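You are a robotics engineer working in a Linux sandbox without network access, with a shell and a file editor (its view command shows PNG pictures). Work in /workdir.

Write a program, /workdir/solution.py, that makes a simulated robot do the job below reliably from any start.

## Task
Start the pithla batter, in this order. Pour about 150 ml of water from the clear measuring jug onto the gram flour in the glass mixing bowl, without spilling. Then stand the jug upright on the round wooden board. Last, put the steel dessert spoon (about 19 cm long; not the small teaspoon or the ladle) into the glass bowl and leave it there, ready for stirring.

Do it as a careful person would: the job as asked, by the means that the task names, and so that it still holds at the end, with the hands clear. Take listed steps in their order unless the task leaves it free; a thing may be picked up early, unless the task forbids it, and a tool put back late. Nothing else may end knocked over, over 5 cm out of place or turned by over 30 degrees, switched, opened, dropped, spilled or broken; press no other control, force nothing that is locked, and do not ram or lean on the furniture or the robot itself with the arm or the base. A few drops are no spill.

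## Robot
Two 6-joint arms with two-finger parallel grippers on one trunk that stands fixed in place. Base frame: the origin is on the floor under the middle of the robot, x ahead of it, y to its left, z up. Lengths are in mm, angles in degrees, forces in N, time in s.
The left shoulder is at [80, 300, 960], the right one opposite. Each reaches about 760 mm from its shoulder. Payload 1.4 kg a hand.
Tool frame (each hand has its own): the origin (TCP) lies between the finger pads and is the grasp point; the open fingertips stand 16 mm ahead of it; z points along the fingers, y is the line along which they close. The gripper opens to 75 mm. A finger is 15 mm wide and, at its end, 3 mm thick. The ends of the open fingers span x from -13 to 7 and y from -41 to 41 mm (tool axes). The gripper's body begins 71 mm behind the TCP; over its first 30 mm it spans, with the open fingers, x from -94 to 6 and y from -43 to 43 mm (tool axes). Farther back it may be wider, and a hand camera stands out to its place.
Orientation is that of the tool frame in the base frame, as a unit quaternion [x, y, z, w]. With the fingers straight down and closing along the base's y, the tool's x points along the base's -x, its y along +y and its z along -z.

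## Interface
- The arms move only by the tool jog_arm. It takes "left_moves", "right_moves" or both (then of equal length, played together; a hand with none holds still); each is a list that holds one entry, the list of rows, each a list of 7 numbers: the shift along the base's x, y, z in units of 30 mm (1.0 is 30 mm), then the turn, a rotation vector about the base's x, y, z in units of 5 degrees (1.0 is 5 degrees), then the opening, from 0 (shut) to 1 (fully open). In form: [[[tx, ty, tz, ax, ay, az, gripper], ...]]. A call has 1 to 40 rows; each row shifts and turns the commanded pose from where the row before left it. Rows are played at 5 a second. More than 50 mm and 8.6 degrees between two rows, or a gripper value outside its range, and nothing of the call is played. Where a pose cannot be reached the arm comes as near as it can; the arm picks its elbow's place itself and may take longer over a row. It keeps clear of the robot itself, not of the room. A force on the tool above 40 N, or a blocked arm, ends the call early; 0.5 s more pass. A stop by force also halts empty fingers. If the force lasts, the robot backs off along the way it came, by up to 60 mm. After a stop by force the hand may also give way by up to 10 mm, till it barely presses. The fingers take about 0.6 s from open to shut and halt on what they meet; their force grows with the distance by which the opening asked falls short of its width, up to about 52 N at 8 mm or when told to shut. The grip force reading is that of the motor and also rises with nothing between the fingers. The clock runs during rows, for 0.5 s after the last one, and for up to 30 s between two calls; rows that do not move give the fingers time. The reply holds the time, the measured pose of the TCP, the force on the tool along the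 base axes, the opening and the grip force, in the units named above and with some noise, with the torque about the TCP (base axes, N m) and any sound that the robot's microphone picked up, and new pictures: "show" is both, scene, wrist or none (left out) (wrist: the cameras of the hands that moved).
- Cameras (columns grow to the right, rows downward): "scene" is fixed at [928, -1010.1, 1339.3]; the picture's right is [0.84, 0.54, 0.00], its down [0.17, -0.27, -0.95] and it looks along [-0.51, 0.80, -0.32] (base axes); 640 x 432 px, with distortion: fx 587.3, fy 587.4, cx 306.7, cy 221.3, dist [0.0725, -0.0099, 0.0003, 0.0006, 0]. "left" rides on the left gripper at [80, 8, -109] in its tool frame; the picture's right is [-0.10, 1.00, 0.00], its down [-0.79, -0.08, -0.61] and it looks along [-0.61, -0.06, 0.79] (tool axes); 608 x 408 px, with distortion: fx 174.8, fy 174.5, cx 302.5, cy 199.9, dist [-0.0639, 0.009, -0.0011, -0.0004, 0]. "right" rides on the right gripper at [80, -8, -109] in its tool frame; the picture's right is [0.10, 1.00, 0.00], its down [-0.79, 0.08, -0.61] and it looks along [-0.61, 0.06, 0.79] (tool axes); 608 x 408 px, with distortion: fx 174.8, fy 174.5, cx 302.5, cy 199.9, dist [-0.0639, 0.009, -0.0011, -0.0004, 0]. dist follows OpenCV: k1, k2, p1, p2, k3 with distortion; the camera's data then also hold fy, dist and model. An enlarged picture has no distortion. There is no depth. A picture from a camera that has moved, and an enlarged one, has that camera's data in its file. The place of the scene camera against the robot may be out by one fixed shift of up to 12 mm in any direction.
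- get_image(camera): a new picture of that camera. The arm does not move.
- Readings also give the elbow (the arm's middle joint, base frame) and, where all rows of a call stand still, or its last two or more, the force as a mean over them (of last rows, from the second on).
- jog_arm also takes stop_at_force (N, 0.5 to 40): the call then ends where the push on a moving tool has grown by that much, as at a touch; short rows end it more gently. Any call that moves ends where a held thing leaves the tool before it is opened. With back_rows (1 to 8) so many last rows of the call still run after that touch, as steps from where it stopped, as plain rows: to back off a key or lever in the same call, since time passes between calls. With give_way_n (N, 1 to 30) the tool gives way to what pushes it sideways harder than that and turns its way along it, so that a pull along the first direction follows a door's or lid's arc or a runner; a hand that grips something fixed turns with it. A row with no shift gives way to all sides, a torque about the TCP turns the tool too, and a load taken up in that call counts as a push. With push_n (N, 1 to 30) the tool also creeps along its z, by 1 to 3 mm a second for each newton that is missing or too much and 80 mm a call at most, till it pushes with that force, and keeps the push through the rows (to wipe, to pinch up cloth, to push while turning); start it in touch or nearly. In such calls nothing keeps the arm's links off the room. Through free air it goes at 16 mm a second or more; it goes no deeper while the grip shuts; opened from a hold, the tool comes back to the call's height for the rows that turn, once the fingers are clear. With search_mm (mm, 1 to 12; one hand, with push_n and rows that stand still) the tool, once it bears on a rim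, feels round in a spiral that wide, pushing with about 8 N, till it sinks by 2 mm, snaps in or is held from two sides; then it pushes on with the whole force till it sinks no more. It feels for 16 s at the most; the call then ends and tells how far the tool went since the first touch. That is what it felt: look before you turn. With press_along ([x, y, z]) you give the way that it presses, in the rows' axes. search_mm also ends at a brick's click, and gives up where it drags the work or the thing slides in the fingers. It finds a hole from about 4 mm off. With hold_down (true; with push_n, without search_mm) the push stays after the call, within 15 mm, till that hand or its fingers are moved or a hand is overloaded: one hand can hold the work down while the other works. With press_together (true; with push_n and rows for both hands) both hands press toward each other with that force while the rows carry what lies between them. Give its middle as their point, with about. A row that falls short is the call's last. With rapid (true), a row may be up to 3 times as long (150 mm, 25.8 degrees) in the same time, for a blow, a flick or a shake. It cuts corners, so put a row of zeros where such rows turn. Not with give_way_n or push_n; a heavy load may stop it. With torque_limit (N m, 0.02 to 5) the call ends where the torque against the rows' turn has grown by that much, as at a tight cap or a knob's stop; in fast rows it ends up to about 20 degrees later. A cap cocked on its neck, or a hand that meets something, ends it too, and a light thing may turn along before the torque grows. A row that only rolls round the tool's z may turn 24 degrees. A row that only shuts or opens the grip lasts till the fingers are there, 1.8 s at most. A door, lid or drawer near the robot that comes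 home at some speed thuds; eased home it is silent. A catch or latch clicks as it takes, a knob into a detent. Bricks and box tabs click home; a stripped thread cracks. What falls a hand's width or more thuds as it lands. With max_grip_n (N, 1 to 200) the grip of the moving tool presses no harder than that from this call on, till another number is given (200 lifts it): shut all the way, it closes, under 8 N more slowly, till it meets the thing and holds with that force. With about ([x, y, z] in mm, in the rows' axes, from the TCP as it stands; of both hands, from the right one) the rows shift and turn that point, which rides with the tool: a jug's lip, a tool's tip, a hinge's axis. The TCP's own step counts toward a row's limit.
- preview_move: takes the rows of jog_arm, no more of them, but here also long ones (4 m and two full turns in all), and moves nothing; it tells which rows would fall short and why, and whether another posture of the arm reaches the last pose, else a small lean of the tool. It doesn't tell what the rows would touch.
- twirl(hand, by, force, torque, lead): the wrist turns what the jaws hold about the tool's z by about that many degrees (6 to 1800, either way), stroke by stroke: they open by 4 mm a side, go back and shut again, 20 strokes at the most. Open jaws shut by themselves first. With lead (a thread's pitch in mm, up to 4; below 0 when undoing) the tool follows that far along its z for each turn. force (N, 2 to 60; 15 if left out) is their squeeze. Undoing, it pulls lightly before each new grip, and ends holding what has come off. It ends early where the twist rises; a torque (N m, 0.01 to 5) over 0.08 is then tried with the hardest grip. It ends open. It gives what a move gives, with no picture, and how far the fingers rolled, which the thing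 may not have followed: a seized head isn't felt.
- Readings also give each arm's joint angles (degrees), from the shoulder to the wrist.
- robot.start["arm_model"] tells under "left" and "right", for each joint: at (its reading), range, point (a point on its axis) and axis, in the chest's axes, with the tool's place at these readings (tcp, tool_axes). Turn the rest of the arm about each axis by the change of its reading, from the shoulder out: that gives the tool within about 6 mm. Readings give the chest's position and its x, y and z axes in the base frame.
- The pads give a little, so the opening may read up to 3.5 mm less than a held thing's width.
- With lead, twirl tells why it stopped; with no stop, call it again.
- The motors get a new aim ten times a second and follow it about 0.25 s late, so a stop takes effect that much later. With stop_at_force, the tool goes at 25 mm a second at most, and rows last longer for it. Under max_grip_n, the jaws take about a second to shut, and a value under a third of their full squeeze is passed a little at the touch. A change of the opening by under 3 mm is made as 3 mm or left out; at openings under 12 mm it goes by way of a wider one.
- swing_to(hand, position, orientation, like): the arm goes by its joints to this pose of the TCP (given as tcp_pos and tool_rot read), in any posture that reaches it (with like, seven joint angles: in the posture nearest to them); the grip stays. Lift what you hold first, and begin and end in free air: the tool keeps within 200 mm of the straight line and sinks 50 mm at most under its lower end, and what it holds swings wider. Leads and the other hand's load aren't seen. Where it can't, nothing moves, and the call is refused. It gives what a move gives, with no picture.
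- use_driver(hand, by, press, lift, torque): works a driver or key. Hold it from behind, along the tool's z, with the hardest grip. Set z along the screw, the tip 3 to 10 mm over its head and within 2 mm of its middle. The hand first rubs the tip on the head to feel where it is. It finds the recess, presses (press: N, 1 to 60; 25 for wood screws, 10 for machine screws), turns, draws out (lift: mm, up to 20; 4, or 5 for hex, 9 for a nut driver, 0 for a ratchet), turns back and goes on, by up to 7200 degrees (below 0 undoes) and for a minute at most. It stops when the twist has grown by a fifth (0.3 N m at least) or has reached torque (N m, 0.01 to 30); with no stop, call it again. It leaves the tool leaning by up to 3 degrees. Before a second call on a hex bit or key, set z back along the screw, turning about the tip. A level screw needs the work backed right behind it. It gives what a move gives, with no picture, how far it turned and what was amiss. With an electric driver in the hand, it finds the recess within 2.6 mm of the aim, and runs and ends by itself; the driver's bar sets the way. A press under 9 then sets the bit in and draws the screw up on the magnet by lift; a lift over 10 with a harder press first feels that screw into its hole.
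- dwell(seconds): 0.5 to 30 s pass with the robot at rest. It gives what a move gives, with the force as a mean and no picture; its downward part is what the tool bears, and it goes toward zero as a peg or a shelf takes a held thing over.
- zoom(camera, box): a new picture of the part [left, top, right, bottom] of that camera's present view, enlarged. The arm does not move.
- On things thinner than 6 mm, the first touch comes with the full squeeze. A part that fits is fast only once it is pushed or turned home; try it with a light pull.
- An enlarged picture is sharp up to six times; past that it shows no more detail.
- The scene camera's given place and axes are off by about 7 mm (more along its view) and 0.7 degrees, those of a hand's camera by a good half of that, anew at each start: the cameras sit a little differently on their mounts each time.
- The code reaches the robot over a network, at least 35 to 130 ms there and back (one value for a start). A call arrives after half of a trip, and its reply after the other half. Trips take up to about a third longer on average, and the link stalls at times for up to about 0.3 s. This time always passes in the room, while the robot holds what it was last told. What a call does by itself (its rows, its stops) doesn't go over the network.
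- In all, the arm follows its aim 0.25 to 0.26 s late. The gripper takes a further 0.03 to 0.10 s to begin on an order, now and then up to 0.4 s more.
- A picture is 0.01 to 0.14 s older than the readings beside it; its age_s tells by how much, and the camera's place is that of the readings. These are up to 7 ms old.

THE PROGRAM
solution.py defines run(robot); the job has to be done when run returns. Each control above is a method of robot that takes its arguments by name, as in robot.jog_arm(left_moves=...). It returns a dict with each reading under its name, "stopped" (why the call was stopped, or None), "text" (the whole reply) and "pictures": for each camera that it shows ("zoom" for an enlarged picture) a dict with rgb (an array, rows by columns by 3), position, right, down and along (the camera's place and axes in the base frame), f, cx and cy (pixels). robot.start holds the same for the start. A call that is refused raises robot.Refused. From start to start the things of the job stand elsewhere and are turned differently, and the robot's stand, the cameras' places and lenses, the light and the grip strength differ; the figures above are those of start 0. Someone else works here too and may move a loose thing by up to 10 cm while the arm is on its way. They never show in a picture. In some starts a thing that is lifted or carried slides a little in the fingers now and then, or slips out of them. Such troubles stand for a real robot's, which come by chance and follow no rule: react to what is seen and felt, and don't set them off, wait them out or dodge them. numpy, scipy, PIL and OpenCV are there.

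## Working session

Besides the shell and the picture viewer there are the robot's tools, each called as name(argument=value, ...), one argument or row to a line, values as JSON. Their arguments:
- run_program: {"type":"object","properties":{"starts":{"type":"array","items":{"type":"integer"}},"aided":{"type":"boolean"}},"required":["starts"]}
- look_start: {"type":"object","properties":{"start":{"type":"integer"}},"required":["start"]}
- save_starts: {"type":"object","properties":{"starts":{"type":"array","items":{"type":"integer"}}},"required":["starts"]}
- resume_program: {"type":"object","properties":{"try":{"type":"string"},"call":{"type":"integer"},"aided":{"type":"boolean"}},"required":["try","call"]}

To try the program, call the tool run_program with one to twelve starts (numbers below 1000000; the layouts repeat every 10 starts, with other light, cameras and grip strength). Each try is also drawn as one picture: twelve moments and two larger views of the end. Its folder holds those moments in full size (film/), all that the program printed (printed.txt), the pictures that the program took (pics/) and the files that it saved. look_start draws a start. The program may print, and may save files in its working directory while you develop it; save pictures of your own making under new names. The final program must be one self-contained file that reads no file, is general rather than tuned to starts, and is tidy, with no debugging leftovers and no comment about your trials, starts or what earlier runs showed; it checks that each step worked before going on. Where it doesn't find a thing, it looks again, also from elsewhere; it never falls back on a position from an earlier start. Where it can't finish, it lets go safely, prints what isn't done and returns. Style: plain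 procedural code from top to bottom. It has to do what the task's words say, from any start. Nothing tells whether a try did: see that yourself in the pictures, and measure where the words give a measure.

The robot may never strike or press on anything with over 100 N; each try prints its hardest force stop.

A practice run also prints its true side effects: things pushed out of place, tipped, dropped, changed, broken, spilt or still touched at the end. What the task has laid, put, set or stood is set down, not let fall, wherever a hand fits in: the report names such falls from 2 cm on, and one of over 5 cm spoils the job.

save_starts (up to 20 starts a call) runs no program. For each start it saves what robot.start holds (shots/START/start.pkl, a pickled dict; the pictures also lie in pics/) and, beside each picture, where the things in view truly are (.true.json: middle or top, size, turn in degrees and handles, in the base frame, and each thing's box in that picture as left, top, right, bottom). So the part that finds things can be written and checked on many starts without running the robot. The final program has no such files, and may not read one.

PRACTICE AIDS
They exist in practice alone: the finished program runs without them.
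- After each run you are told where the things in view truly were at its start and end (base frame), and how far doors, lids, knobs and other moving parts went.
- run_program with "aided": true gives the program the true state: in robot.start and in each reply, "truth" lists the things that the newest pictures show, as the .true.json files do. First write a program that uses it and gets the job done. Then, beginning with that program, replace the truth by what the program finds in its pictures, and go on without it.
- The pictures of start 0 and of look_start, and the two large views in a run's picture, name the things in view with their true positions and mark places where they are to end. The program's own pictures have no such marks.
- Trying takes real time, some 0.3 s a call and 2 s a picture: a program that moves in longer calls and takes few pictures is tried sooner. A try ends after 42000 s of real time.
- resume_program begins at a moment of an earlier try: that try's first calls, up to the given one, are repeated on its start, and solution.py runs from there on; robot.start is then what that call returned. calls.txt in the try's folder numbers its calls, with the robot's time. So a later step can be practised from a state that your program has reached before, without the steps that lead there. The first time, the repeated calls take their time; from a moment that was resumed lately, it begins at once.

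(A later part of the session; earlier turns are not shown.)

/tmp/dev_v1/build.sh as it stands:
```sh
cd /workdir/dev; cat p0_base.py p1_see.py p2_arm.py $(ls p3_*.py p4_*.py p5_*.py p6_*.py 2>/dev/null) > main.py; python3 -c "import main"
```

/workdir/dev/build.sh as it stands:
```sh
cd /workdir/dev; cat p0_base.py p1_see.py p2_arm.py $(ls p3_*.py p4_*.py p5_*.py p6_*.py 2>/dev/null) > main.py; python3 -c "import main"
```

```bash
cd /workdir; cat dev/p4_jug.py
```

```text
# The jug. It is held by its wall, with one finger inside the rim.

def rim_grasp(angle, way):
    """The hand's pose in the jug's frame: at this angle from the handle, the fingers pointing along the rim one way or the other."""
    return shift(55 * heading(angle) + 123 * UP) @ pointing(angle + 88 * way, 40) @ about("z", 2.5 * way)


def rim_grasps():
    """All grasps clear of spout and handle. The first is the one to pour with: the camera then faces the scale."""
    return np.array([rim_grasp(angle * way, way) for way in (1, -1) for angle in (-38, -53, -68, -83, -98, -113, 80, 93, 106, 120)])


def before_grasp(pose):
    """Where the open hand waits, up and back from a rim grasp."""
    return shift(56 * UP - 30 * heading(azimuth(pose[..., :3, 2]))) @ pose


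def strain(room):
    """The cost of working this close to the arm's limits, where handling the jug once more costs 1."""
    return (np.maximum(22 - room, 0) / 10) ** 2 + 20 * (room < 4)


def grasp_cost(arm, poses):
    aloft = np.max([room_at(arm, shift([-pull, 0, ALOFT]) @ poses) for pull in (0, 60, 120)], 0)
    return strain(np.min([room_at(arm, poses), room_at(arm, before_grasp(poses)), room_at(arm, shift(30 * UP) @ poses), aloft + 4], 0))


def pouring(bowl, bearing, tilt):
    """The jug's pose when tilted toward a bearing: the spout over the bowl's middle, the wall just clear of its rim."""
    short = np.interp(tilt, (30, 45, 52), (75, 22, 10))
    height = np.interp(tilt, (30, 40, 50, 60, 70, 80), (200, 178, 150, 131, 117, 110))
    return shift([bowl[0], bowl[1], COUNTER + height]) @ about("z", bearing + 180) @ shift([short, 0, 0]) @ about("y", -tilt) @ shift(-SPOUT)


def pour_bearing(arm, grasp, bowl, left, missing):
    """The direction to pour in, and its cost. The arm has to keep off its limits, and the weight must not hang far beyond the wrist."""
    bearings = np.arange(60, 166, 5.0)
    tilts = np.linspace(35, np.interp(left - missing, KEPT, KEPT_TILT) + 2.5, 5)
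    room = np.min([room_at(arm, pouring(bowl, bearings, tilt) @ grasp) for tilt in tilts], 0)
    jugs = pouring(bowl, bearings, 52)
    wrists = place_of(jugs @ grasp @ shift([-HAND_OFFSET, 0, -HAND]))
    overhang = ((place_of(jugs @ shift([-8, 0, 50])) - wrists) * heading(azimuth(wrists - arm["shoulder"]))).sum(1)
    costs = strain(room) + (np.maximum(overhang + 0.42 * left - 305, 0) / 25) ** 2 + ((bearings - 100) / 70) ** 2
    return bearings[costs.argmin()], costs.min()


def gaps(things, jugs):
    """How far the upright jug keeps from the bowl and from the board at each of these poses."""
    bowl, board, middle, handle = things["bowl"], things["board"], place_of(jugs), place_of(jugs @ shift([95, 0, 0]))
    return (np.minimum(flat_distance(middle, bowl) - 58, flat_distance(handle, bowl) - 12) - BOWL_RADIUS,
            np.minimum(flat_distance(middle, board) - 52, flat_distance(handle, board)) - BOARD_RADIUS)


def stands(things):
    """Poses in which the jug may be stood: on the board, and on the free counter between bowl and board.
    Gives them with their costs, and with which of them are on the board."""
    bowl, board, jug = things["bowl"], things["board"], place_of(things["jug"])
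    on_line = bowl + np.outer(np.arange(175, 400, 25.0), unit((board - bowl) * [1, 1, 0]))
    places = np.concatenate([[board], on_line, [jug], (on_line + jug) / 2]) * [1, 1, 0] + COUNTER * UP
    places[0, 2] += BOARD_TOP
    poses = (shift(places)[:, None] @ about("z", np.arange(0, 360, 12.0))).reshape(-1, 4, 4)
    (from_bowl, from_board), on_board = gaps(things, poses), poses[:, 2, 3] > COUNTER
    gap = np.minimum(from_bowl, np.where(on_board, 40, from_board + 10))
    near_board = np.where(on_board, 0, np.maximum(60 - from_board, 0))
    handle_to_the_back = np.maximum(poses[:, 0, 0] - 0.4, 0)
    return poses, (np.maximum(40 - gap, 0) / 30) ** 2 + 20 * (gap < 18) + (near_board / 55) ** 2 + (handle_to_the_back / 0.3) ** 2, on_board


def plan(arms, things, poured):
    """Costs to the end of the jug's part: for each arm and grasp as the jug stands now, and for each stand that it may be put in.
    Also tells for which arms the first grasp is for pouring."""
    grasps, (poses, squeeze, on_board) = rim_grasps(), stands(things)
    there = np.array([grasp_cost(arm, poses @ grasps[:, None]) for arm in arms])
    here = np.array([grasp_cost(arm, things["jug"] @ grasps) for arm in arms])
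    rest = np.where(on_board, 0, np.inf)
    for _ in range(2):
        onward = 1 + (there + squeeze + rest).min(2)
        rest = np.minimum(rest, (there + onward[..., None]).min((0, 1)))
    onward = 1 + (there + squeeze + rest).min(2)
    pours = np.zeros(onward.shape, bool)
    if not poured:
        to_pour = onward[:, 0] + [max(pour_bearing(arm, grasps[0], things["bowl"], full, WANTED)[1] for full in (320, 450)) for arm in arms]
        rest = np.where(on_board, np.inf, (there[:, 0] + to_pour[:, None]).min(0))
        onward = 1 + (there + squeeze + rest).min(2)
        pours[:, 0] = to_pour <= onward[:, 0]
        onward[:, 0] = np.minimum(onward[:, 0], to_pour)
    which, grasp = np.unravel_index((here + onward).argmin(), here.shape)
    return {"arm": which, "grasp": grasps[grasp], "pours": pours[which, grasp], "cost": (here + onward).min(),
            "stands": poses, "rest": squeeze + rest, "on_board": on_board}


def see_jug(arm, expected):
    """The pose of the resting jug, from close by."""
    wide, lean = look(arm), 2.5 if tilt_of(expected) > 6 else 0.3
    jug, match = follow_jug(enlarge(arm, wide, place_outline(wide, jug_outline, expected)[0]), expected, 70 * UP, (9, 9, 5, lean, lean, 5))
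    if match < 0.4 or flat_distance(place_of(jug), place_of(expected)) > 28:
        raise RuntimeError("the jug was not where it was expected")
    return jug


def upright(jug):
    """Where the jug can stand: where it is or, if it leans on the board's edge, a little farther the way it leans."""
    if tilt_of(jug) < 6:
        return jug
    place = place_of(jug) + 3 * (tilt_of(jug) - 3) * heading(azimuth(jug[:3, 2]))
    return shift([place[0], place[1], COUNTER]) @ about("z", azimuth(jug[:3, 0]))


def in_hand(arm):
    return hand_pose(arm) @ np.linalg.inv(arm["grasp"])


def held_jug(arm):
    """Looks at the jug in the hand and, if it shows well, renews the grasp, as it may have slid. Gives the view, or else None."""
    wide = look(arm)
    view = enlarge(arm, wide, place_outline(wide, jug_outline, in_hand(arm))[0])
    jug, match = best_of(follow_jug(view, in_hand(arm) @ shift(-slid * UP), place_of(arm["grasp"]), (3, 3, 4, 4, 4, 5.0)) for slid in (0, 8))
    if match < 0.47:
        return None
    arm["grasp"] = np.linalg.inv(jug) @ hand_pose(arm)
    return view


def hangs_low(arm):
    """Whether the jug has slid so far down in the fingers that it should be grasped anew."""
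    return arm["grasp"][2, 3] > 138 or grip_width(arm) < 4.2


def pick_jug(arm, jug, grasp):
    """Comes up to the jug, looking twice on the way, grips its wall, lifts it a little and checks the hold."""
    arm["opening"] = 0.7
    swing(arm, raised(arm, jug @ before_grasp(grasp), 45))
    jug = see_jug(arm, jug)
    move(arm, jug @ before_grasp(grasp), 15)
    settle(arm, jug @ before_grasp(grasp), 4, 1.5)
    jug = see_jug(arm, jug)
    move(arm, jug @ grasp, 10)
    settle(arm, jug @ grasp, 2.5, 1, 25)
    if not 3 < grip(arm, 0.0) < 10:
        raise RuntimeError("the fingers did not close on the jug's wall")
    arm.update(held="jug", grasp=grasp, stand=upright(jug))
    move(arm, within_reach(arm, shift(LOW * UP) @ jug @ grasp), 7)
    held_jug(arm)
    if grip_width(arm) < 3.9:
        raise RuntimeError("the jug slid down in the fingers")


def hold_jug(arm, height):
    """Brings the jug upright to a height over its stand."""
    end = raised(arm, arm["stand"] @ arm["grasp"], height)
    follow(arm, as_read(arm, straight(in_hand(arm), end @ np.linalg.inv(arm["grasp"]), 14, 3.5) @ arm["grasp"]))
    settle(arm, end, 6, 2)


def low_way(things, start, end):
    """A way for the jug between two stands, just clear of counter and board, with the handle kept off what lies at the back."""
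    way = np.concatenate([[start], straight(start, end, 14, 3.5)])
    back = way[:, 0, 3] + np.maximum(107 * way[:, 0, 0], 58)
    way[:, 0, 3] -= np.maximum(back - np.linspace(back[0], back[-1], len(way)), 0)
    way[:, 2, 3] = COUNTER + LOW + np.interp(gaps(things, way)[1], (20, 70), (BOARD_TOP, 0))
    return way


def carry_jug(arm, things, stand):
    """Takes the jug over another stand: low, so that a slip does little harm, unless the bowl is in the way."""
    way = low_way(things, arm["stand"], stand)
    if gaps(things, way)[0].min() > 20 and room_at(arm, way @ arm["grasp"]).min() > 6:
        hold_jug(arm, way[0, 2, 3] - arm["stand"][2, 3])
        follow(arm, as_read(arm, way @ arm["grasp"]))
    else:
        hold_jug(arm, ALOFT)
        arm["stand"] = stand
        hold_jug(arm, ALOFT)
    arm["stand"] = stand
    hold_jug(arm, LOW)


def bring_jug(arms, arm, watcher, things, poured):
    """Brings the jug over the best stand, and on to another if the board or the bowl has been moved meanwhile."""
    for legs in range(5):
        if not any([has_moved(watcher, things, name) for name in ("board", "bowl")]) and legs:
            return
        step = plan(arms, things, poured)
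        carry_jug(arm, things, step["stands"][np.argmin(grasp_cost(arm, step["stands"] @ arm["grasp"]) + step["rest"])])
    raise RuntimeError("the board and the bowl would not stay in their places")


def set_jug_down(arm):
    """Lowers the jug until its stand bears it, and only then lets go."""
    held_jug(arm)
    settle(arm, within_reach(arm, shift(20 * UP) @ arm["stand"] @ arm["grasp"]), 4, 1)
    if not touch_down(arm, 45, 15):
        raise RuntimeError("the jug met nothing to stand on")
    arm["held"] = None
    grip(arm, 0.6)
    move(arm, within_reach(arm, before_grasp(hand_pose(arm))), 10)


def measure_water(arm):
    """The middle one of three readings of the scale."""
    amounts = []
    for _ in range(6):
        play(arm, [], still=4)
        view = held_jug(arm)
        amounts += water_in(view, in_hand(arm)) if view else []
        if len(amounts) == 3:
            return np.median(amounts)
    raise RuntimeError("the water line could not be read")


def read_tilt(arm):
    """The jug's tilt by the joints' readings alone: it is some degrees off, but by the same amount while the jug doesn't slide."""
    return tilt_of(read_pose(arm) @ np.linalg.inv(rim_grasps()[0]))


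def tilt_beyond_reading(arm):
    held_jug(arm)
    return tilt_of(in_hand(arm)) - read_tilt(arm)


def hold_of(arm):
    """How the jug sits in the fingers. The grip narrows as the curved wall slides out of it."""
    return np.array([arm["grasp"][2, 3], grip_width(arm)])


def has_slid(arm, hold):
    return (np.abs(hold_of(arm) - hold) > [4.5, 0.15]).any()


def creep(arm, aim, goal):
    """Tips the jug in small steps up to a read tilt, unless it slides."""
    hold = hold_of(arm)
    for _ in range(40):
        missing, tilt = goal - read_tilt(arm), tilt_of(in_hand(arm))
        if missing < 0.15 or has_slid(arm, hold):
            break
        play(arm, [aim(tilt + np.clip(missing / 2, 0.25, 1.5)) @ np.linalg.inv(aim(tilt)) @ read_pose(arm)])


def tip_jug(arm, watcher, things, bearing, left, missing, before):
    """Tips the jug over the bowl, lets it run and brings it back. How far it tips follows from the stage before, if the jug
    still sits in the fingers as it did then, and else from the pictures. Gives the tilt and hold of this stage, or None."""
    def aim(tilt):
        return within_reach(arm, pouring(things["bowl"], bearing, tilt) @ arm["grasp"])

    first, last = np.interp([left, left - 1.1 * missing + 6], KEPT, KEPT_TILT) - [5, 0]
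    swing(arm, aim(35), 14, 3.5)
    try:
        for tilt in np.linspace(35, first, 4)[1:]:
            move(arm, aim(tilt), 8, 2)
        beyond = tilt_beyond_reading(arm)
        settle(arm, aim(first), 5, 1)
        if has_moved(watcher, dict(things), "bowl"):
            return None
        if before and not has_slid(arm, before["hold"]):
            goal = before["tilt"] + (missing - 3) / ML_PER_DEGREE
        else:
            for short in (2.5, 1.0):
                creep(arm, aim, 0.15 * read_tilt(arm) + 0.85 * (last - short - beyond))
                beyond = max(beyond, tilt_beyond_reading(arm))
            goal = 0.15 * read_tilt(arm) + 0.85 * (last - beyond)
        hold = hold_of(arm)
        creep(arm, aim, goal)
        play(arm, [], still=22)
        return {"tilt": read_tilt(arm), "hold": hold}
    finally:
        if arm["held"]:
            follow(arm, np.array([as_read(arm, aim(tilt)) for tilt in np.linspace(tilt_of(in_hand(arm)), 35, 12)[1:]]))
            swing(arm, raised(arm, arm["stand"] @ arm["grasp"], ALOFT), 14, 3.5)


def pour(arm, watcher, things, water):
    """Pours in stages and reads the scale in between. Stops early, for a new grasp, if the jug has slid too far."""
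    before = None
    hold_jug(arm, ALOFT)
    for stage in range(7):
        left = measure_water(arm)
        water["poured"] = water.setdefault("full", left) - left
        if water["poured"] >= ENOUGH or stage == 6 or (stage and hangs_low(arm)):
            return
        if has_moved(watcher, things, "bowl") or not before or has_slid(arm, before["hold"]):
            before, (bearing, cost) = None, pour_bearing(arm, arm["grasp"], things["bowl"], left, WANTED - water["poured"])
            if cost > 20:
                return
        before = tip_jug(arm, watcher, things, bearing, left, WANTED - water["poured"], before)


def handle_jug(arms, things, water):
    """Takes the jug up once: to pour, to stand it on the board, or to stand it so that one of these can be done.
    Gives whether the jug's part was already finished."""
    things["board"] = place_of(find(arms, things, "board", things.get("board")))
    things["bowl"] = place_of(find(arms[::-1], things, "bowl", things.get("bowl")))
    things["jug"] = find(arms, things, "jug")
    if water["poured"] >= ENOUGH and flat_distance(place_of(things["jug"]), things["board"]) < 50:
        return True
    step = plan(arms, things, water["poured"] >= ENOUGH)
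    arm, watcher = arms[step["arm"]], arms[1 - step["arm"]]
    if step["pours"]:
        seen = spot(arm, things, "bowl", things["bowl"], 132, 132)
        things["bowl"] = things["bowl"] if seen is None else place_of(seen)
    pick_jug(arm, things["jug"], step["grasp"])
    if step["pours"]:
        pour(arm, watcher, things, water)
    bring_jug(arms, arm, watcher, things, water["poured"] >= ENOUGH)
    set_jug_down(arm)
    go_home(arm)
    return False
```

```bash
cd /workdir; cat dev/p5_spoon.py dev/p6_run.py; cat dev/sol_wrap.py; cat dev/x_spoon.py; cat dev/spy.py
```

```text
# The spoon. It is pinched across its handle, with the fingertips on the counter.

def hand_points():
    """Points on the part-open fingers, and points on the gripper's body and the camera, in the hand's frame."""
    fingers = [[x, side * (19 + 0.0045 * depth ** 2), 16 - depth] for depth in np.linspace(0, 70, 6)
               for x in np.linspace(7, -8 - 0.9 * depth, 4) for side in (-1, 0, 1)]
    body = itertools.product(np.linspace(6, -94, 6), np.linspace(-43, 43, 5), (-71, -101))
    camera = itertools.product((30, 62, 98), (-26, 0, 26), (-95, -127))
    return np.array(fingers), np.array([*body, *camera])


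def clearance(poses, bowl):
    """How far the hand at each pose keeps from the bowl, and its body and camera from the counter."""
    fingers, body = hand_points()
    points = carry_points(poses, np.concatenate([fingers, body]))
    out, height = flat_distance(points, bowl), points[..., 2] - COUNTER
    wall = zip((45, 58, 64, 68, 72, 75, 78, 80, 86, 92), (5, 20, 30, 40, 50, 60, 70, 80, 80, 80))
    from_wall = np.min([np.hypot(out - radius, height - level) for radius, level in wall], 0)
    return np.minimum(from_wall.min(-1), height[..., len(fingers):].min(-1) - 7)


def crowding(gap):
    """The cost of coming this close to the bowl."""
    return (np.maximum(22 - gap, 0) / 8) ** 2 + 20 * (gap < 8)


def spoon_grasps():
    """Pinches along the handle, with the fingers pitched toward the scoop or away from it. Where the handle arches up from
    the counter they may also lean sideways. Also gives which of them are sure enough to carry the spoon by."""
    ways = np.array(list(itertools.product((-52, -66, -82, -110, -140), (0, 180), (45, 50, *range(55, 126, 10)), range(-36, 37, 12))), float)
    along, bearing, pitch, lean = ways[np.abs(ways[:, 3]) <= np.interp(ways[:, 0], (-110, -82, -66), (0, 12, 36))].T
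    arch = np.interp(along, (-82, -52), (11, 15)) * np.tan(np.radians(lean))
    height = 16 * np.sin(np.radians(pitch)) + 8 * np.abs(np.cos(np.radians(pitch)))
    grasps = shift(np.stack([along, arch, 0 * arch], 1)) @ about("x", lean) @ shift(np.outer(height, UP)) @ pointing(bearing, pitch)
    return grasps, (along > -100) & (np.abs(lean) < 15) & (np.abs(pitch - 85) < 35)


def laying(arm, grasp, bowl):
    """The best way to lay the held spoon in the bowl: its pose over the bowl, its pose with the scoop on the flour, and the cost."""
    ways = np.array(list(itertools.product(range(0, 360, 15), (33, 42), (0, -15, 15, -30, 30), (0, -25))), float)
    bearing, slope, roll, flatter = ways.T
    scoops = shift([bowl[0], bowl[1], COUNTER + 17]) @ about("z", bearing) @ shift([16, 0, 0])
    rests = scoops @ about("y", slope) @ about("x", roll)
    overs = shift(105 * UP) @ scoops @ about("y", slope + flatter) @ about("x", roll)
    costs = crowding(clearance(rests @ grasp, bowl)) + strain(room_at(arm, rests @ grasp)) + strain(room_at(arm, overs @ grasp) + 4)
    costs += (roll / 30) ** 2 + (slope - 33) / 30
    return overs[costs.argmin()], rests[costs.argmin()], costs.min()


def plan_spoon(arms, spoon, bowl):
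    """The arm and the grasp to take the spoon with, and whether it can be carried so, or has to be drawn to a better place."""
    grasps, sure = spoon_grasps()
    poses, drawing = spoon @ grasps, 10.0
    gap = np.min([clearance(lifted(poses, height), bowl) for height in (0, 12, 25, 40, 55, 70, 85)], 0)
    low, halfway, high = (np.array([room_at(arm, lifted(poses, height)) for arm in arms]) for height in (0, 55, 110))
    costs = strain(np.minimum(low, halfway + 2)) + np.minimum(strain(high + 4), 3)
    costs += crowding(gap) + np.where(sure, 12, 5) * np.abs(grasps[:, 2, 1])
    onward = np.full(costs.shape, drawing)
    for which, k in zip(*np.unravel_index(np.where(sure, costs, np.inf).argsort(None)[:40], costs.shape)):
        onward[which, k] = min(laying(arms[which], grasps[k], bowl)[2], drawing)
    which, k = np.unravel_index((costs + onward).argmin(), costs.shape)
    if costs[which, k] >= 20:
        raise RuntimeError("no hand can get at the spoon")
    return which, grasps[k], onward[which, k] < drawing


def see_spoon(arm, expected, bowl):
    """The pose of the spoon on the counter, from close by."""
    wide = look(arm)
    view = enlarge(arm, wide, around(expected @ shift([-63, 0, 0]), 110, 15))
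    spoon, match = fit_spoon(view, expected, bowl, (12, 12, 3, 0.3, 0.3, 4), (8, 6, 4, 3, 2, 1.5, 1, 0.7))
    if match < 0.5 or flat_distance(place_of(spoon), place_of(expected)) > 18:
        raise RuntimeError("the spoon was not where it was expected")
    return spoon


def pinch_spoon(arm, watcher, things, spoon, grasp):
    """Comes down to the spoon, looking twice on the way, feels for the counter and closes the fingers on the handle."""
    arm["opening"] = 0.45 - 0.25 * abs(grasp[2, 1])
    swing(arm, raised(arm, spoon @ grasp, 120))
    if has_moved(watcher, things, "bowl"):
        raise RuntimeError("the bowl was moved")
    lower_finger = 14 * abs(grasp[2, 1])
    for above in (lifted(grasp, 45), shift(12 * UP) @ lifted(grasp, lower_finger)):
        spoon = see_spoon(arm, spoon, things["bowl"])
        move(arm, lifted(spoon @ above, 10), 12)
        settle(arm, spoon @ above, 3, 1.5, 35)
    if not touch_down(arm, 30, 9):
        raise RuntimeError("the fingers did not find the counter")
    play(arm, [shift(6 * UP) @ read_pose(arm)])
    if not 0.7 < grip(arm, 0.0) < 15:
        raise RuntimeError("the fingers did not close on the spoon's handle")
    arm.update(held="spoon", grasp=grasp, stand=spoon)


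def draw_spoon(arm, bowl):
    """Slides the pinched spoon over the counter, away from the bowl if it is near that or else toward the robot, and lets go."""
    pinched = arm["stand"] @ arm["grasp"]
    way = place_of(pinched) - bowl if flat_distance(place_of(pinched), bowl) < 190 else arm["shoulder"] - place_of(pinched)
    arm["stand"] = shift(60 * heading(azimuth(way))) @ arm["stand"]
    move(arm, lifted(pinched, 20), 6)
    move(arm, lifted(arm["stand"] @ arm["grasp"], 8), 8)
    touch_down(arm, 30, 6)
    arm["held"] = None
    grip(arm, 0.32)


def lifting_place(arm, bowl):
    """Where to slide the spoon before it is lifted: out from under the bowl's rim, and in from the counter's front edge."""
    offsets = np.array(list(itertools.product(np.arange(-60, 136, 15.0), np.arange(-90, 91, 15.0), [0])))
    ways = shift(np.linspace(0, 1, 6)[:, None, None] * offsets) @ arm["stand"]
    outlines = np.array([carry_points(spoons, spoon_outline(None)[:, 0]) for spoons in ways])
    spoon_gap = flat_distance(outlines, bowl).min(2) - BOWL_RADIUS
    hand_gap = np.array([clearance(lifted(spoons @ arm["grasp"], 15), bowl) for spoons in ways])
    costs = sum(crowding(gap[-1]) + 40 * (gap.min(0) < np.minimum(gap[0], 22) - 2) for gap in (spoon_gap, hand_gap))
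    costs += strain(np.minimum(room_at(arm, ways[-1] @ arm["grasp"]), room_at(arm, lifted(ways[-1] @ arm["grasp"], 90)) + 4))
    depth = outlines[-1, :, :, 0] - bowl[0]
    costs += (np.maximum(40 - depth.mean(1), 0) / 60) ** 2 + 10 * (depth.max(1) > 140) * (offsets[:, 0] > 0)
    return ways[-1, np.argmin(costs + np.linalg.norm(offsets, axis=1) / 200)]


def lay_spoon(arm, watcher, things):
    """Carries the spoon over the bowl, lowers its scoop onto the flour and lets the handle rest on the rim."""
    move(arm, lifted(arm["stand"] @ arm["grasp"], 18), 6)
    arm["stand"] = lifting_place(arm, things["bowl"])
    move(arm, lifted(arm["stand"] @ arm["grasp"], 22), 10)
    move(arm, lifted(arm["stand"] @ arm["grasp"], 50), 10)
    move(arm, raised(arm, arm["stand"] @ arm["grasp"], 125), 15)
    things["spoon"] = "carried"
    for _ in range(3):
        over, rest, _ = laying(arm, arm["grasp"], things["bowl"])
        swing(arm, over @ arm["grasp"], 20, 5)
        look(arm)
        settle(arm, over @ arm["grasp"], 6, 2.5)
        if not has_moved(watcher, things, "bowl"):
            break
    move(arm, shift(26 * UP) @ rest @ arm["grasp"], 8, 2.5)
    settle(arm, shift(16 * UP) @ rest @ arm["grasp"], 4, 2, 35)
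    touch_down(arm, 30, 9)
    arm["held"], things["spoon"] = None, "laid"
    grip(arm, 0.4)
    move(arm, hand_pose(arm) @ shift([0, 0, -25]), 6)
    move(arm, shift(40 * UP) @ hand_pose(arm), 10)


def spoon_is_in(arms, bowl, enough):
    """Has the nearer hand look steeply down into the bowl for the spoon, if need be from more than one side."""
    arm, match = min(arms, key=lambda each: flat_distance(each["shoulder"], bowl)), 0.0
    for bearing in azimuth(bowl - arm["shoulder"]) + np.array([0, -30, 30]):
        trials = shift(bowl + 205 * UP - np.outer(np.arange(45, 400, 15.0), heading(bearing))) @ pointing(bearing, 58)
        swing(arm, trials[np.argmax(room_at(arm, trials) > 12)])
        match = handle_on_rim(enlarge(arm, look(arm), around(shift(bowl), 115, 100)), bowl)
        if match > enough:
            break
    go_home(arm)
    return match > enough


def handle_spoon(arms, things):
    """Takes the spoon up once: to lay it in the bowl, or to draw it to a better place. Gives whether it was in there already."""
    things["bowl"] = place_of(find(arms[::-1], things, "bowl", things.get("bowl")))
    if "spoon" in things and spoon_is_in(arms, things["bowl"], 0.27 if things["spoon"] == "laid" else 0.4):
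        return True
    spoon = find(arms[::-1], things, "spoon")
    which, grasp, sure = plan_spoon(arms, spoon, things["bowl"])
    arm, watcher = arms[which], arms[1 - which]
    pinch_spoon(arm, watcher, things, spoon, grasp)
    if sure:
        lay_spoon(arm, watcher, things)
    else:
        draw_spoon(arm, things["bowl"])
    go_home(arm)
    return False


# The job.

def let_go(arm):
    """Puts what the hand holds down where it last stood or was to stand, and takes the hand home."""
    bend_elbow(arm)
    if arm["held"]:
        if flat_distance(place_of(in_hand(arm)), place_of(arm["stand"])) > 40:
            move(arm, raised(arm, hand_pose(arm), max(COUNTER + ALOFT - in_hand(arm)[2, 3], 0)), 14, 3.5)
            swing(arm, raised(arm, arm["stand"] @ arm["grasp"], ALOFT), 14, 3.5)
        move(arm, within_reach(arm, shift(25 * UP) @ arm["stand"] @ arm["grasp"]), 10, 2.5)
        if not touch_down(arm, 70, 15):
            raise RuntimeError(f"the {arm['held']} met nothing to rest on")
        arm["held"] = None
    grip(arm, 0.45)
    go_home(arm)


def keep_trying(arms, step, tries, mishaps):
    """Repeats a step until it gives that it is done. After a mishap the hands let go, and the step looks at everything anew."""
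    for _ in range(tries):
        try:
            for arm in arms:
                if np.linalg.norm(difference(hand_pose(arm), home(arm))[0]) > 60:
                    let_go(arm)
            if step():
                return True
        except (RuntimeError, ValueError, IndexError, cv2.error, arms[0]["robot"].Refused) as mishap:
            print(f"Mishap: {mishap}.")
            mishaps -= 1
            if not mishaps:
                break
    return False


def run(robot):
    arms, things, water = [new_arm(robot, "right"), new_arm(robot, "left")], {}, {"poured": 0.0}
    for arm in arms:
        keep_trying(arms, lambda: check_mount(arm), 2, 2)
    if not keep_trying(arms, lambda: handle_jug(arms, things, water), 14, 6):
        print(f"Not done: {water['poured']:.0f} ml are poured; the jug was not seen on the board, and the spoon is not in the bowl.")
    elif not keep_trying(arms, lambda: handle_spoon(arms, things), 10, 7):
        print("Not done: the spoon was not seen in the bowl.")
    elif water["poured"] > TOO_MUCH:
        print(f"Not done as asked: the jug and the spoon are in place, but {water['poured']:.0f} ml are poured, which is too much.")
    else:
        print(f"Done: {water['poured']:.0f} ml are poured, the jug stands on the board and the spoon is in the bowl.")
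    keep_trying(arms, lambda: True, 3, 3)
import sys; sys.path.insert(0,'/workdir/dev')
import wrap
def run(robot): wrap.go(robot)
def entry(robot):
    import main as M
    arms=[M.new_arm(robot,'right'),M.new_arm(robot,'left')];things={}
    M.print('RESULT',M.keep_trying(arms,lambda:M.handle_spoon(arms,things),10,7))
import numpy as np,pickle,os
from scipy.spatial.transform import Rotation as Rot
np.set_printoptions(precision=1,suppress=True,linewidth=200)
def log(*a):
    with open('log.txt','a') as f: print(*a,file=f)
def start_no(): return int(os.getcwd().split('start')[-1])
class Spy:
    def __init__(s,robot):
        s.r=robot;s.start=robot.start;s.Refused=robot.Refused;s.n=0;s.calls=[];s.truth={};s.note(robot.start)
    def note(s,r):
        for t in r.get('truth') or []: s.truth[t['name']]=t
    def __getattr__(s,name):
        def call(**kw):
            r=getattr(s.r,name)(**kw);s.n+=1;s.note(r)
            s.calls.append((name,kw,{k:v for k,v in r.items() if k not in('pictures',)}))
            extra=[l for l in r['text'].split('\n') if l and not l.startswith(('time','left_','right_','chest','stops so far')) and 'joints allow' not in l]
            if name=='jog_arm' and (r['stopped'] or extra): log('  call',s.n,'STOP',r['stopped'],str(extra)[:200])
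            return r
        return call
    def save(s): pickle.dump(s.calls,open('calls.pkl','wb'))
```

```bash
cd /workdir; cat dev/wrap.py; ls runs | tail -20; sed -n 30,50p runs/027_start69/calls.txt | cut -c1-200; cat runs/027_start69/printed.txt; cat runs/027_start65/printed.txt; wc -l runs/027_start65/calls.txt
```

```text
"""development wrapper: logs selected functions of main against the truth"""
import sys,importlib.util,os,shutil,traceback
import numpy as np
from spy import *
def go(robot,entry=None):
    shutil.copy('/workdir/dev/main.py','main_used.py')
    import main as M
    R=Spy(robot);last={}
    NAMES={'jug':'measuring jug','bowl':'glass mixing bowl','board':'round rolling board','spoon':'spoon'}
    def now(): return '%3d %5.1f'%(R.n,next((c[2]['time'] for c in R.calls[::-1] if 'time' in c[2]),0))
    def tp(name):
        t=R.truth.get(NAMES[name])
        if not t: return None
        p=M.shift([*t['centre'][:2],850])@M.about('z',t['yaw'])
        return p@M.shift([{'jug':-13.5,'spoon':63}.get(name,0),0,0])
    def vs(name,p):
        t=tp(name);s='(%.0f,%.0f,%.0f)%.0f'%(*p[:3,3],M.azimuth(p[:3,0]))
        return s if t is None else s+' d(%.0f,%.0f)%.0f'%(*(p-t)[:2,3],(M.azimuth(p[:3,0])-M.azimuth(t[:3,0])+180)%360-180 if name in('jug','spoon') else 0)
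    def hook(name,after=None,before=None):
        if not hasattr(M,name): return
        f=getattr(M,name)
        def safe(h,*a,**k):
            try: h(*a,**k)
            except Exception: log('HOOKERR',name,traceback.format_exc()[-300:])
        def g(*a,**k):
            if before: safe(before,*a,**k)
            r=f(*a,**k)
            if after: safe(after,r,*a,**k)
            return r
        setattr(M,name,g)
    sc=[]
    for n in ('board_in','bowl_in','jug_in','spoon_in'): hook(n,lambda r,*a:sc.append('%.2f'%r[1]))
    hook('turned_jug',lambda r,v,p,t:len(t)>50 and sc.append('lead%.2f'%r[1]))
    hook('spot',lambda r,arm,th,name,*a:log(now(),'spot',arm['side'][0],name,' '.join(sc),None if r is None else vs(name,r)),lambda *a:sc.clear())
    hook('follow_jug',lambda r,*a:last.setdefault('m',[]).append(r[1]))
    hook('see_jug',lambda r,*a:log(now(),'see_jug %.2f'%max(last['m']),vs('jug',r)),lambda *a:last.update(m=[]))
    def held(r,arm):
        t=R.truth.get(NAMES['jug']);G=arm['grasp'];j=M.in_hand(arm)
        log(now(),'held %.2f tilt %.1f'%(max(last['m']),M.tilt_of(j)),'(%s)'%t['tilt'] if t else '','read %.1f w%.1f'%(M.read_tilt(arm),M.grip_width(arm)),'G r%.0f a%.0f z%.0f'%(np.hypot(*G[:2,3]),M.azimuth(G[:3,3]),G[2,3]),'az%.0f p%.0f'%(M.azimuth(G[:3,2]),-np.degrees(np.arcsin(G[2,2]))),'tip',M.carry_points(j,M.SPOUT).round(),('dc %s'%(M.carry_points(j,[13.5,0,72])-t['centre']).round()) if t else '')
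    hook('held_jug',held,lambda *a:last.update(m=[]))
    hook('water_in',lambda r,*a:log('   water',np.round(r)))
    hook('measure_water',lambda r,*a:log(now(),'WATER %.0f'%r))
    hook('creep',lambda r,arm,aim,goal:log(now(),'creep goal %.2f read %.2f tilt %.1f w%.1f'%(goal,M.read_tilt(arm),M.tilt_of(M.in_hand(arm)),M.grip_width(arm))))
    hook('tip_jug',lambda r,arm,w,th,b,left,missing,before:log(now(),'TIPPED left %.0f missing %.0f'%(left,missing),before and '%.2f'%before['tilt'],'->',r and '%.2f'%r['tilt'],'b%.0f'%b,r and r['hold']))
    hook('pick_jug',None,lambda arm,j,g:log(now(),'PICK',arm['side'],'a%.0f'%M.azimuth(g[:3,3]),'az %.0f'%M.azimuth((j@g)[:3,2]),'room %.0f'%M.room_at(arm,j@g)))
    hook('set_jug_down',None,lambda arm:log(now(),'SET',arm['side'],arm['stand'][:3,3].round(),'%.0f'%M.azimuth(arm['stand'][:3,0])))
    hook('grip',lambda r,arm,o:o==0 and log(now(),'grip %.1f'%r))
    hook('touch_down',lambda r,arm,*a:log(now(),'touch',r,'from %.0f to %.0f'%(last['z'],M.hand_pose(arm)[2,3]),'thing z %.0f'%M.in_hand(arm)[2,3] if arm['held'] else '',M.reading(arm,'ft_force'),'w%.1f'%M.grip_width(arm)),lambda arm,*a:last.update(z=M.hand_pose(arm)[2,3]))
    hook('see_spoon',lambda r,arm,*a:log(now(),'see_spoon %.2f'%max(last['fs']),vs('spoon',r)),lambda *a:last.update(fs=[]))
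    hook('pinch_spoon',None,lambda arm,w,th,s,g:log(now(),'PICK spoon',arm['side'],'a%.0f lean%.0f'%(g[0,3],np.degrees(np.arcsin(g[2,1]))),g[:3,2].round(2).tolist(),'room %.0f'%M.room_at(arm,s@g),'clear %.0f'%min(M.clearance(M.lifted((s@g)[None],h),th['bowl'])[0] for h in range(0,90,10))))
    hook('draw_spoon',lambda r,*a:log(now(),'DREW',{k:v for k,v in R.truth.get('spoon',{}).items() if k in('centre','tilt','yaw')}))
    hook('lifting_place',lambda r,arm,b:log(now(),'SLIDE spoon',(r-last['st'])[:2,3]),lambda arm,b:last.update(st=arm['stand']))
    hook('laying',lambda r,*a:last.update(lay=r))
    hook('lay_spoon',lambda r,*a:log(now(),'LAID bearing %.0f cost %.1f'%(M.azimuth(last['lay'][1][:3,0]),last['lay'][2]),{k:v for k,v in R.truth.get('spoon',{}).items() if k in('centre','tilt','yaw')}))
    hook('fit_spoon',lambda r,*a:last.setdefault('fs',[]).append(r[1]))
    hook('handle_on_rim',lambda r,*a:log(now(),'SPOON_IS_IN %.2f'%r))
    def settled(r,arm,pose,*a):
        o,w=M.difference(M.hand_pose(arm),pose)
        if np.linalg.norm(o)>8 or np.linalg.norm(w)>2.5: log('   unsettled',o,w)
    hook('settle',settled)
    M.print=lambda *a:(log(now(),'PRINT',*a),print(*a))
    seen={}
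    note=R.note
    def note2(r):
        note(r)
        for n in ('bowl','board','spoon','jug'):
            t=R.truth.get(NAMES[n])
            if t:
                if n in seen and np.linalg.norm(np.subtract(seen[n],t['centre']))>8 and not any(isinstance(a,dict) and a['held']==n for a in last.get('arms',[])) and abs(t['centre'][2]-seen[n][2])<3: log(now(),'MOVED',n,seen[n],t['centre'])
                seen[n]=t['centre']
    R.note=note2
    hook('check_mount',lambda r,arm:log(now(),'mount',arm['side'],r,arm['mount']))
    hook('new_arm',lambda r,*a:last.setdefault('arms',[]).append(r))
    try: (entry or M.run)(R)
    except BaseException: log('CRASH',traceback.format_exc());raise
    finally: R.save()
025_start50
025_start51
025_start52
025_start53
025_start54
025_start55
025_start56
025_start59
025_start68
027_start60
027_start61
027_start62
027_start63
027_start64
027_start65
027_start66
027_start69
027_start71
027_start72
027_start78
30 39.5 s jog_arm
31 40.0 s zoom
32 40.2 s zoom
33 40.4 s zoom
34 41.3 s jog_arm
35 41.8 s zoom
36 43.6 s jog_arm
37 44.6 s jog_arm
38 46.9 s jog_arm
39 49.1 s jog_arm
40 51.1 s jog_arm
41 53.8 s jog_arm
42 55.4 s jog_arm
43 57.4 s jog_arm
44 58.3 s jog_arm
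45 58.7 s zoom
46 59.6 s jog_arm
47 60.0 s zoom
48 60.9 s jog_arm
49 62.2 s zoom
50 63.4 s zoom
Mishap: the jug slipped out of the fingers.
Mishap: the jug was not where it was expected.
Mishap: the jug was not found.
Mishap: the jug was not found.
Mishap: the jug was not found.
Mishap: the jug was not found.
Not done: 0 ml are poured; the jug was not seen on the board, and the spoon is not in the bowl.
Mishap: the jug slipped out of the fingers.
Mishap: the jug slid down in the fingers.
Mishap: the left arm could not reach so far.
Mishap: the left arm could not reach so far.
Mishap: the left arm could not reach so far.
Mishap: the left arm could not reach so far.
Not done: 0 ml are poured; the jug was not seen on the board, and the spoon is not in the bowl.
Mishap: the left arm could not reach so far.
Mishap: the left arm could not reach so far.
Mishap: the left arm could not reach so far.
111 runs/027_start65/calls.txt
```

```bash
cd /workdir; (cd dev; sh build.sh); cp dev/sol_wrap.py solution.py
```

```text
(no output)
```

resume_program(
  try="027_start69",
  call=43,
  aided=true,
)

```text
start 69: the program ran to its end; ended at 262 s after 176 calls; force stops 0; side effects: ladle was pushed out of place; picture: runs/028_start69/film.png
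truly, at the start (base frame, mm): measuring jug middle [444.0, -58.0, 922.0], turned 87.0 degrees; glass mixing bowl middle [456.0, 169.0, 890.0], turned -6.0 degrees; round rolling board middle [518.0, -317.0, 861.0], turned 119.0 degrees; spoon middle [447.0, 447.0, 859.0], turned -60.0 degrees; teaspoon middle [663.0, 315.0, 857.0], turned 88.0 degrees; big burner knob middle [656.0, -440.0, 906.0], turned to 0.0 degrees (shut 0.0, open 170.0); pot cupboard drawer middle [670.0, -140.0, 726.0], slid to 0.0 (shut 0.0, open 575.0); chopped onion bowl middle [735.0, 300.0, 868.0], turned -90.0 degrees; spice box lid middle [680.0, 510.0, 857.0], turned -90.0 degrees; ladle middle [635.0, 100.0, 894.0], turned -86.0 degrees; chopped green chilli bowl middle [730.0, 205.0, 868.0], turned -90.0 degrees
truly, at the end (base frame, mm): measuring jug middle [518.0, -335.0, 944.0], turned -109.0 degrees; glass mixing bowl middle [456.0, 169.0, 890.0], turned -6.0 degrees; round rolling board middle [518.0, -318.0, 861.0], turned 119.0 degrees; spoon middle [451.0, 207.0, 908.0], turned -75.0 degrees
truly, parts that move: big burner knob turns from 0 (shut) to 170 (open) degrees: 0 at the start, 0 to 0 on the way, 0 at the end; pot cupboard drawer slides from 0 (shut) to 575 (open) mm: 0 at the start, 0 to 0 on the way, 0 at the end; kitchen scale tare button slides from 0 (shut) to 2 (open) mm: -0 at the start, -0 to -0 on the way, -0 at the end; top brown cabinet drawer slides from 0 (shut) to 575 (open) mm: 0 at the start, 0 to 0 on the way, 0 at the end; second brown cabinet drawer slides from 0 (shut) to 575 (open) mm: 0 at the start, 0 to 0 on the way, 0 at the end
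Done: 157 ml are poured, the jug stands on the board and the spoon is in the bowl.
```

```bash
cd /workdir; cat runs/028_start69/log.txt | cut -c1-170 | head -120; cat runs/028_start69/printed.txt
```

```text
  2  58.4 mount right True [-4.5  2.8  1.8]
  4  59.5 mount left True [-5.9 -1.1  1.1]
  6  60.7 spot r board 0.89 0.87 (524,-319,852)-0 d(6,-1)0
  8  62.8 spot l bowl 0.68 0.77 (456,176,854)0 d(-0,7)0
 10  65.1 spot r jug 0.61 0.69 lead0.97 (473,-190,868)9 d(11,-22)1
 12  68.3 spot r bowl 0.57 0.72 (462,164,852)-0 d(6,-5)0
 12  68.3 PICK right a-38 az 45 room 37
 15  71.9 see_jug 0.68 (473,-184,866)9 d(10,-16)1
 18  74.7 see_jug 0.67 (473,-184,866)8 d(10,-16)0
 21  80.2 grip 7.0
 24  82.9 held 0.60 tilt 17.4 (17) read 18.3 w7.0 G r55 a-37 z122 az51 p40 tip [ 380. -159. 1017.] dc [5. 2. 2.]
 29  89.1 held 0.55 tilt 0.9 (0) read 1.6 w7.0 G r56 a-37 z122 az51 p40 tip [ 394. -158. 1087.] dc [4. 0. 1.]
   water [339.]
 32  92.2 held 0.56 tilt 0.7 (0) read 1.5 w7.0 G r55 a-38 z122 az51 p40 tip [ 394. -158. 1088.] dc [4. 1. 1.]
   water [339.]
 35  95.5 held 0.56 tilt 0.9 (0) read 1.5 w7.0 G r55 a-38 z123 az51 p39 tip [ 395. -159. 1087.] dc [4. 1. 0.]
   water [341.]
 35  95.5 WATER 339
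 37  97.3 spot l bowl 0.70 0.74 (455,173,854)0 d(-1,4)0
 45 109.2 held 0.52 tilt 53.5 (54) read 53.3 w7.0 G r54 a-37 z121 az51 p41 tip [ 470.  154. 1016.] dc [1. 1. 2.]
 48 112.0 spot l bowl 0.73 0.75 (454,174,854)0 d(-2,5)0
 58 121.0 creep goal 60.68 read 60.93 tilt 61.3 w6.0
 60 121.8 held 0.58 tilt 62.7 (63) read 60.9 w6.0 G r54 a-37 z122 az52 p43 tip [475. 156. 983.] dc [1. 2. 3.]
 61 123.5 creep goal 61.95 read 61.22 tilt 63.0 w5.7
 63 124.3 held 0.60 tilt 63.1 (63) read 61.2 w5.7 G r54 a-36 z121 az53 p43 tip [475. 158. 982.] dc [-0.  3.  2.]
 65 126.9 creep goal 62.73 read 62.63 tilt 64.5 w5.7
 71 142.2 TIPPED left 339 missing 150 None -> 62.57 b135 [121.3   5.7]
 74 144.4 held 0.73 tilt 1.8 (2) read 3.3 w5.2 G r56 a-39 z124 az52 p43 tip [ 396. -157. 1091.] dc [4. 0. 2.]
   water [182.]
 77 147.6 held 0.73 tilt 1.8 (2) read 3.3 w5.2 G r56 a-39 z124 az52 p43 tip [ 396. -157. 1090.] dc [3. 1. 2.]
   water [182.]
 80 150.8 held 0.73 tilt 2.1 (2) read 3.3 w5.2 G r56 a-39 z124 az52 p43 tip [ 396. -157. 1091.] dc [4. 1. 2.]
   water [184.]
 80 150.8 WATER 182
 84 152.6 spot l board 0.66 0.62 0.53 0.61 0.52 0.58 (520,-311,853)-0 d(2,7)0
 86 154.5 spot l bowl 0.68 0.72 (456,174,855)0 d(0,5)0
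 94 168.7 spot l board 0.82 0.77 (522,-315,855)0 d(4,3)0
 96 170.0 spot l bowl 0.70 0.71 (456,174,855)0 d(-0,5)0
 96 170.0 SET right [ 524. -319.  872.] -108
 98 171.5 held 0.71 tilt 0.9 (1) read 3.3 w5.2 G r54 a-40 z124 az52 p44 tip [ 546. -251. 1055.] dc [ 4. -1.  0.]
108 180.9 touch True from 1014 to 1000 thing z 876 [3.8 1.3 4.8] w4.9
113 188.2 spot r board 0.95 0.88 (525,-319,851)0 d(7,-1)0
115 189.5 spot l bowl 0.73 0.72 (456,173,856)0 d(-0,4)0
117 190.9 spot r jug 0.61 0.69 lead2.23 (530,-323,876)-108 d(7,-1)1
119 193.7 spot l bowl 0.73 0.72 (457,174,857)0 d(1,5)0
121 195.1 spot l spoon 0.87 0.92 (484,398,853)-58 d(5,5)2
121 195.1 PICK spoon left a-52 lean0 [0.57, 0.0, -0.82] room 30 clear 35
124 201.2 spot r bowl 0.61 0.74 (460,160,853)0 d(4,-9)0
126 202.6 see_spoon 0.74 (481,394,856)-60 d(3,2)0
130 206.9 see_spoon 0.76 (490,380,858)-61 d(11,-12)-1
141 217.0 touch True from 887 to 870  [1.8 2.7 7.2] w33.3
143 217.8 MOVED spoon [447.0, 447.0, 859.0] [452.0, 436.0, 859.0]
143 219.4 grip 6.0
144 220.8 SLIDE spoon [ 30. -30.]
152 232.0 spot r bowl 0.65 0.73 (460,160,853)-0 d(4,-9)0
165 245.5 touch True from 928 to 904 thing z 861 [ 6.4 -1.7  6.9] w5.7
168 250.4 LAID bearing -75 cost 0.0 {'centre': [451.0, 207.0, 908.0], 'yaw': -75.0, 'tilt': 35}
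  call 169 STOP None ['left hand out of reach, approached as far as the arm can: row 7 (row 7: joint 4 at its end (1 is at the shoulder); short by 8.0 mm and 0.0 degrees)
172 256.1 spot l bowl 0.70 0.73 (458,176,858)0 d(2,7)0
175 259.3 SPOON_IS_IN 0.70
176 261.5 PRINT Done: 157 ml are poured, the jug stands on the board and the spoon is in the bowl.
Done: 157 ml are poured, the jug stands on the board and the spoon is in the bowl.
```

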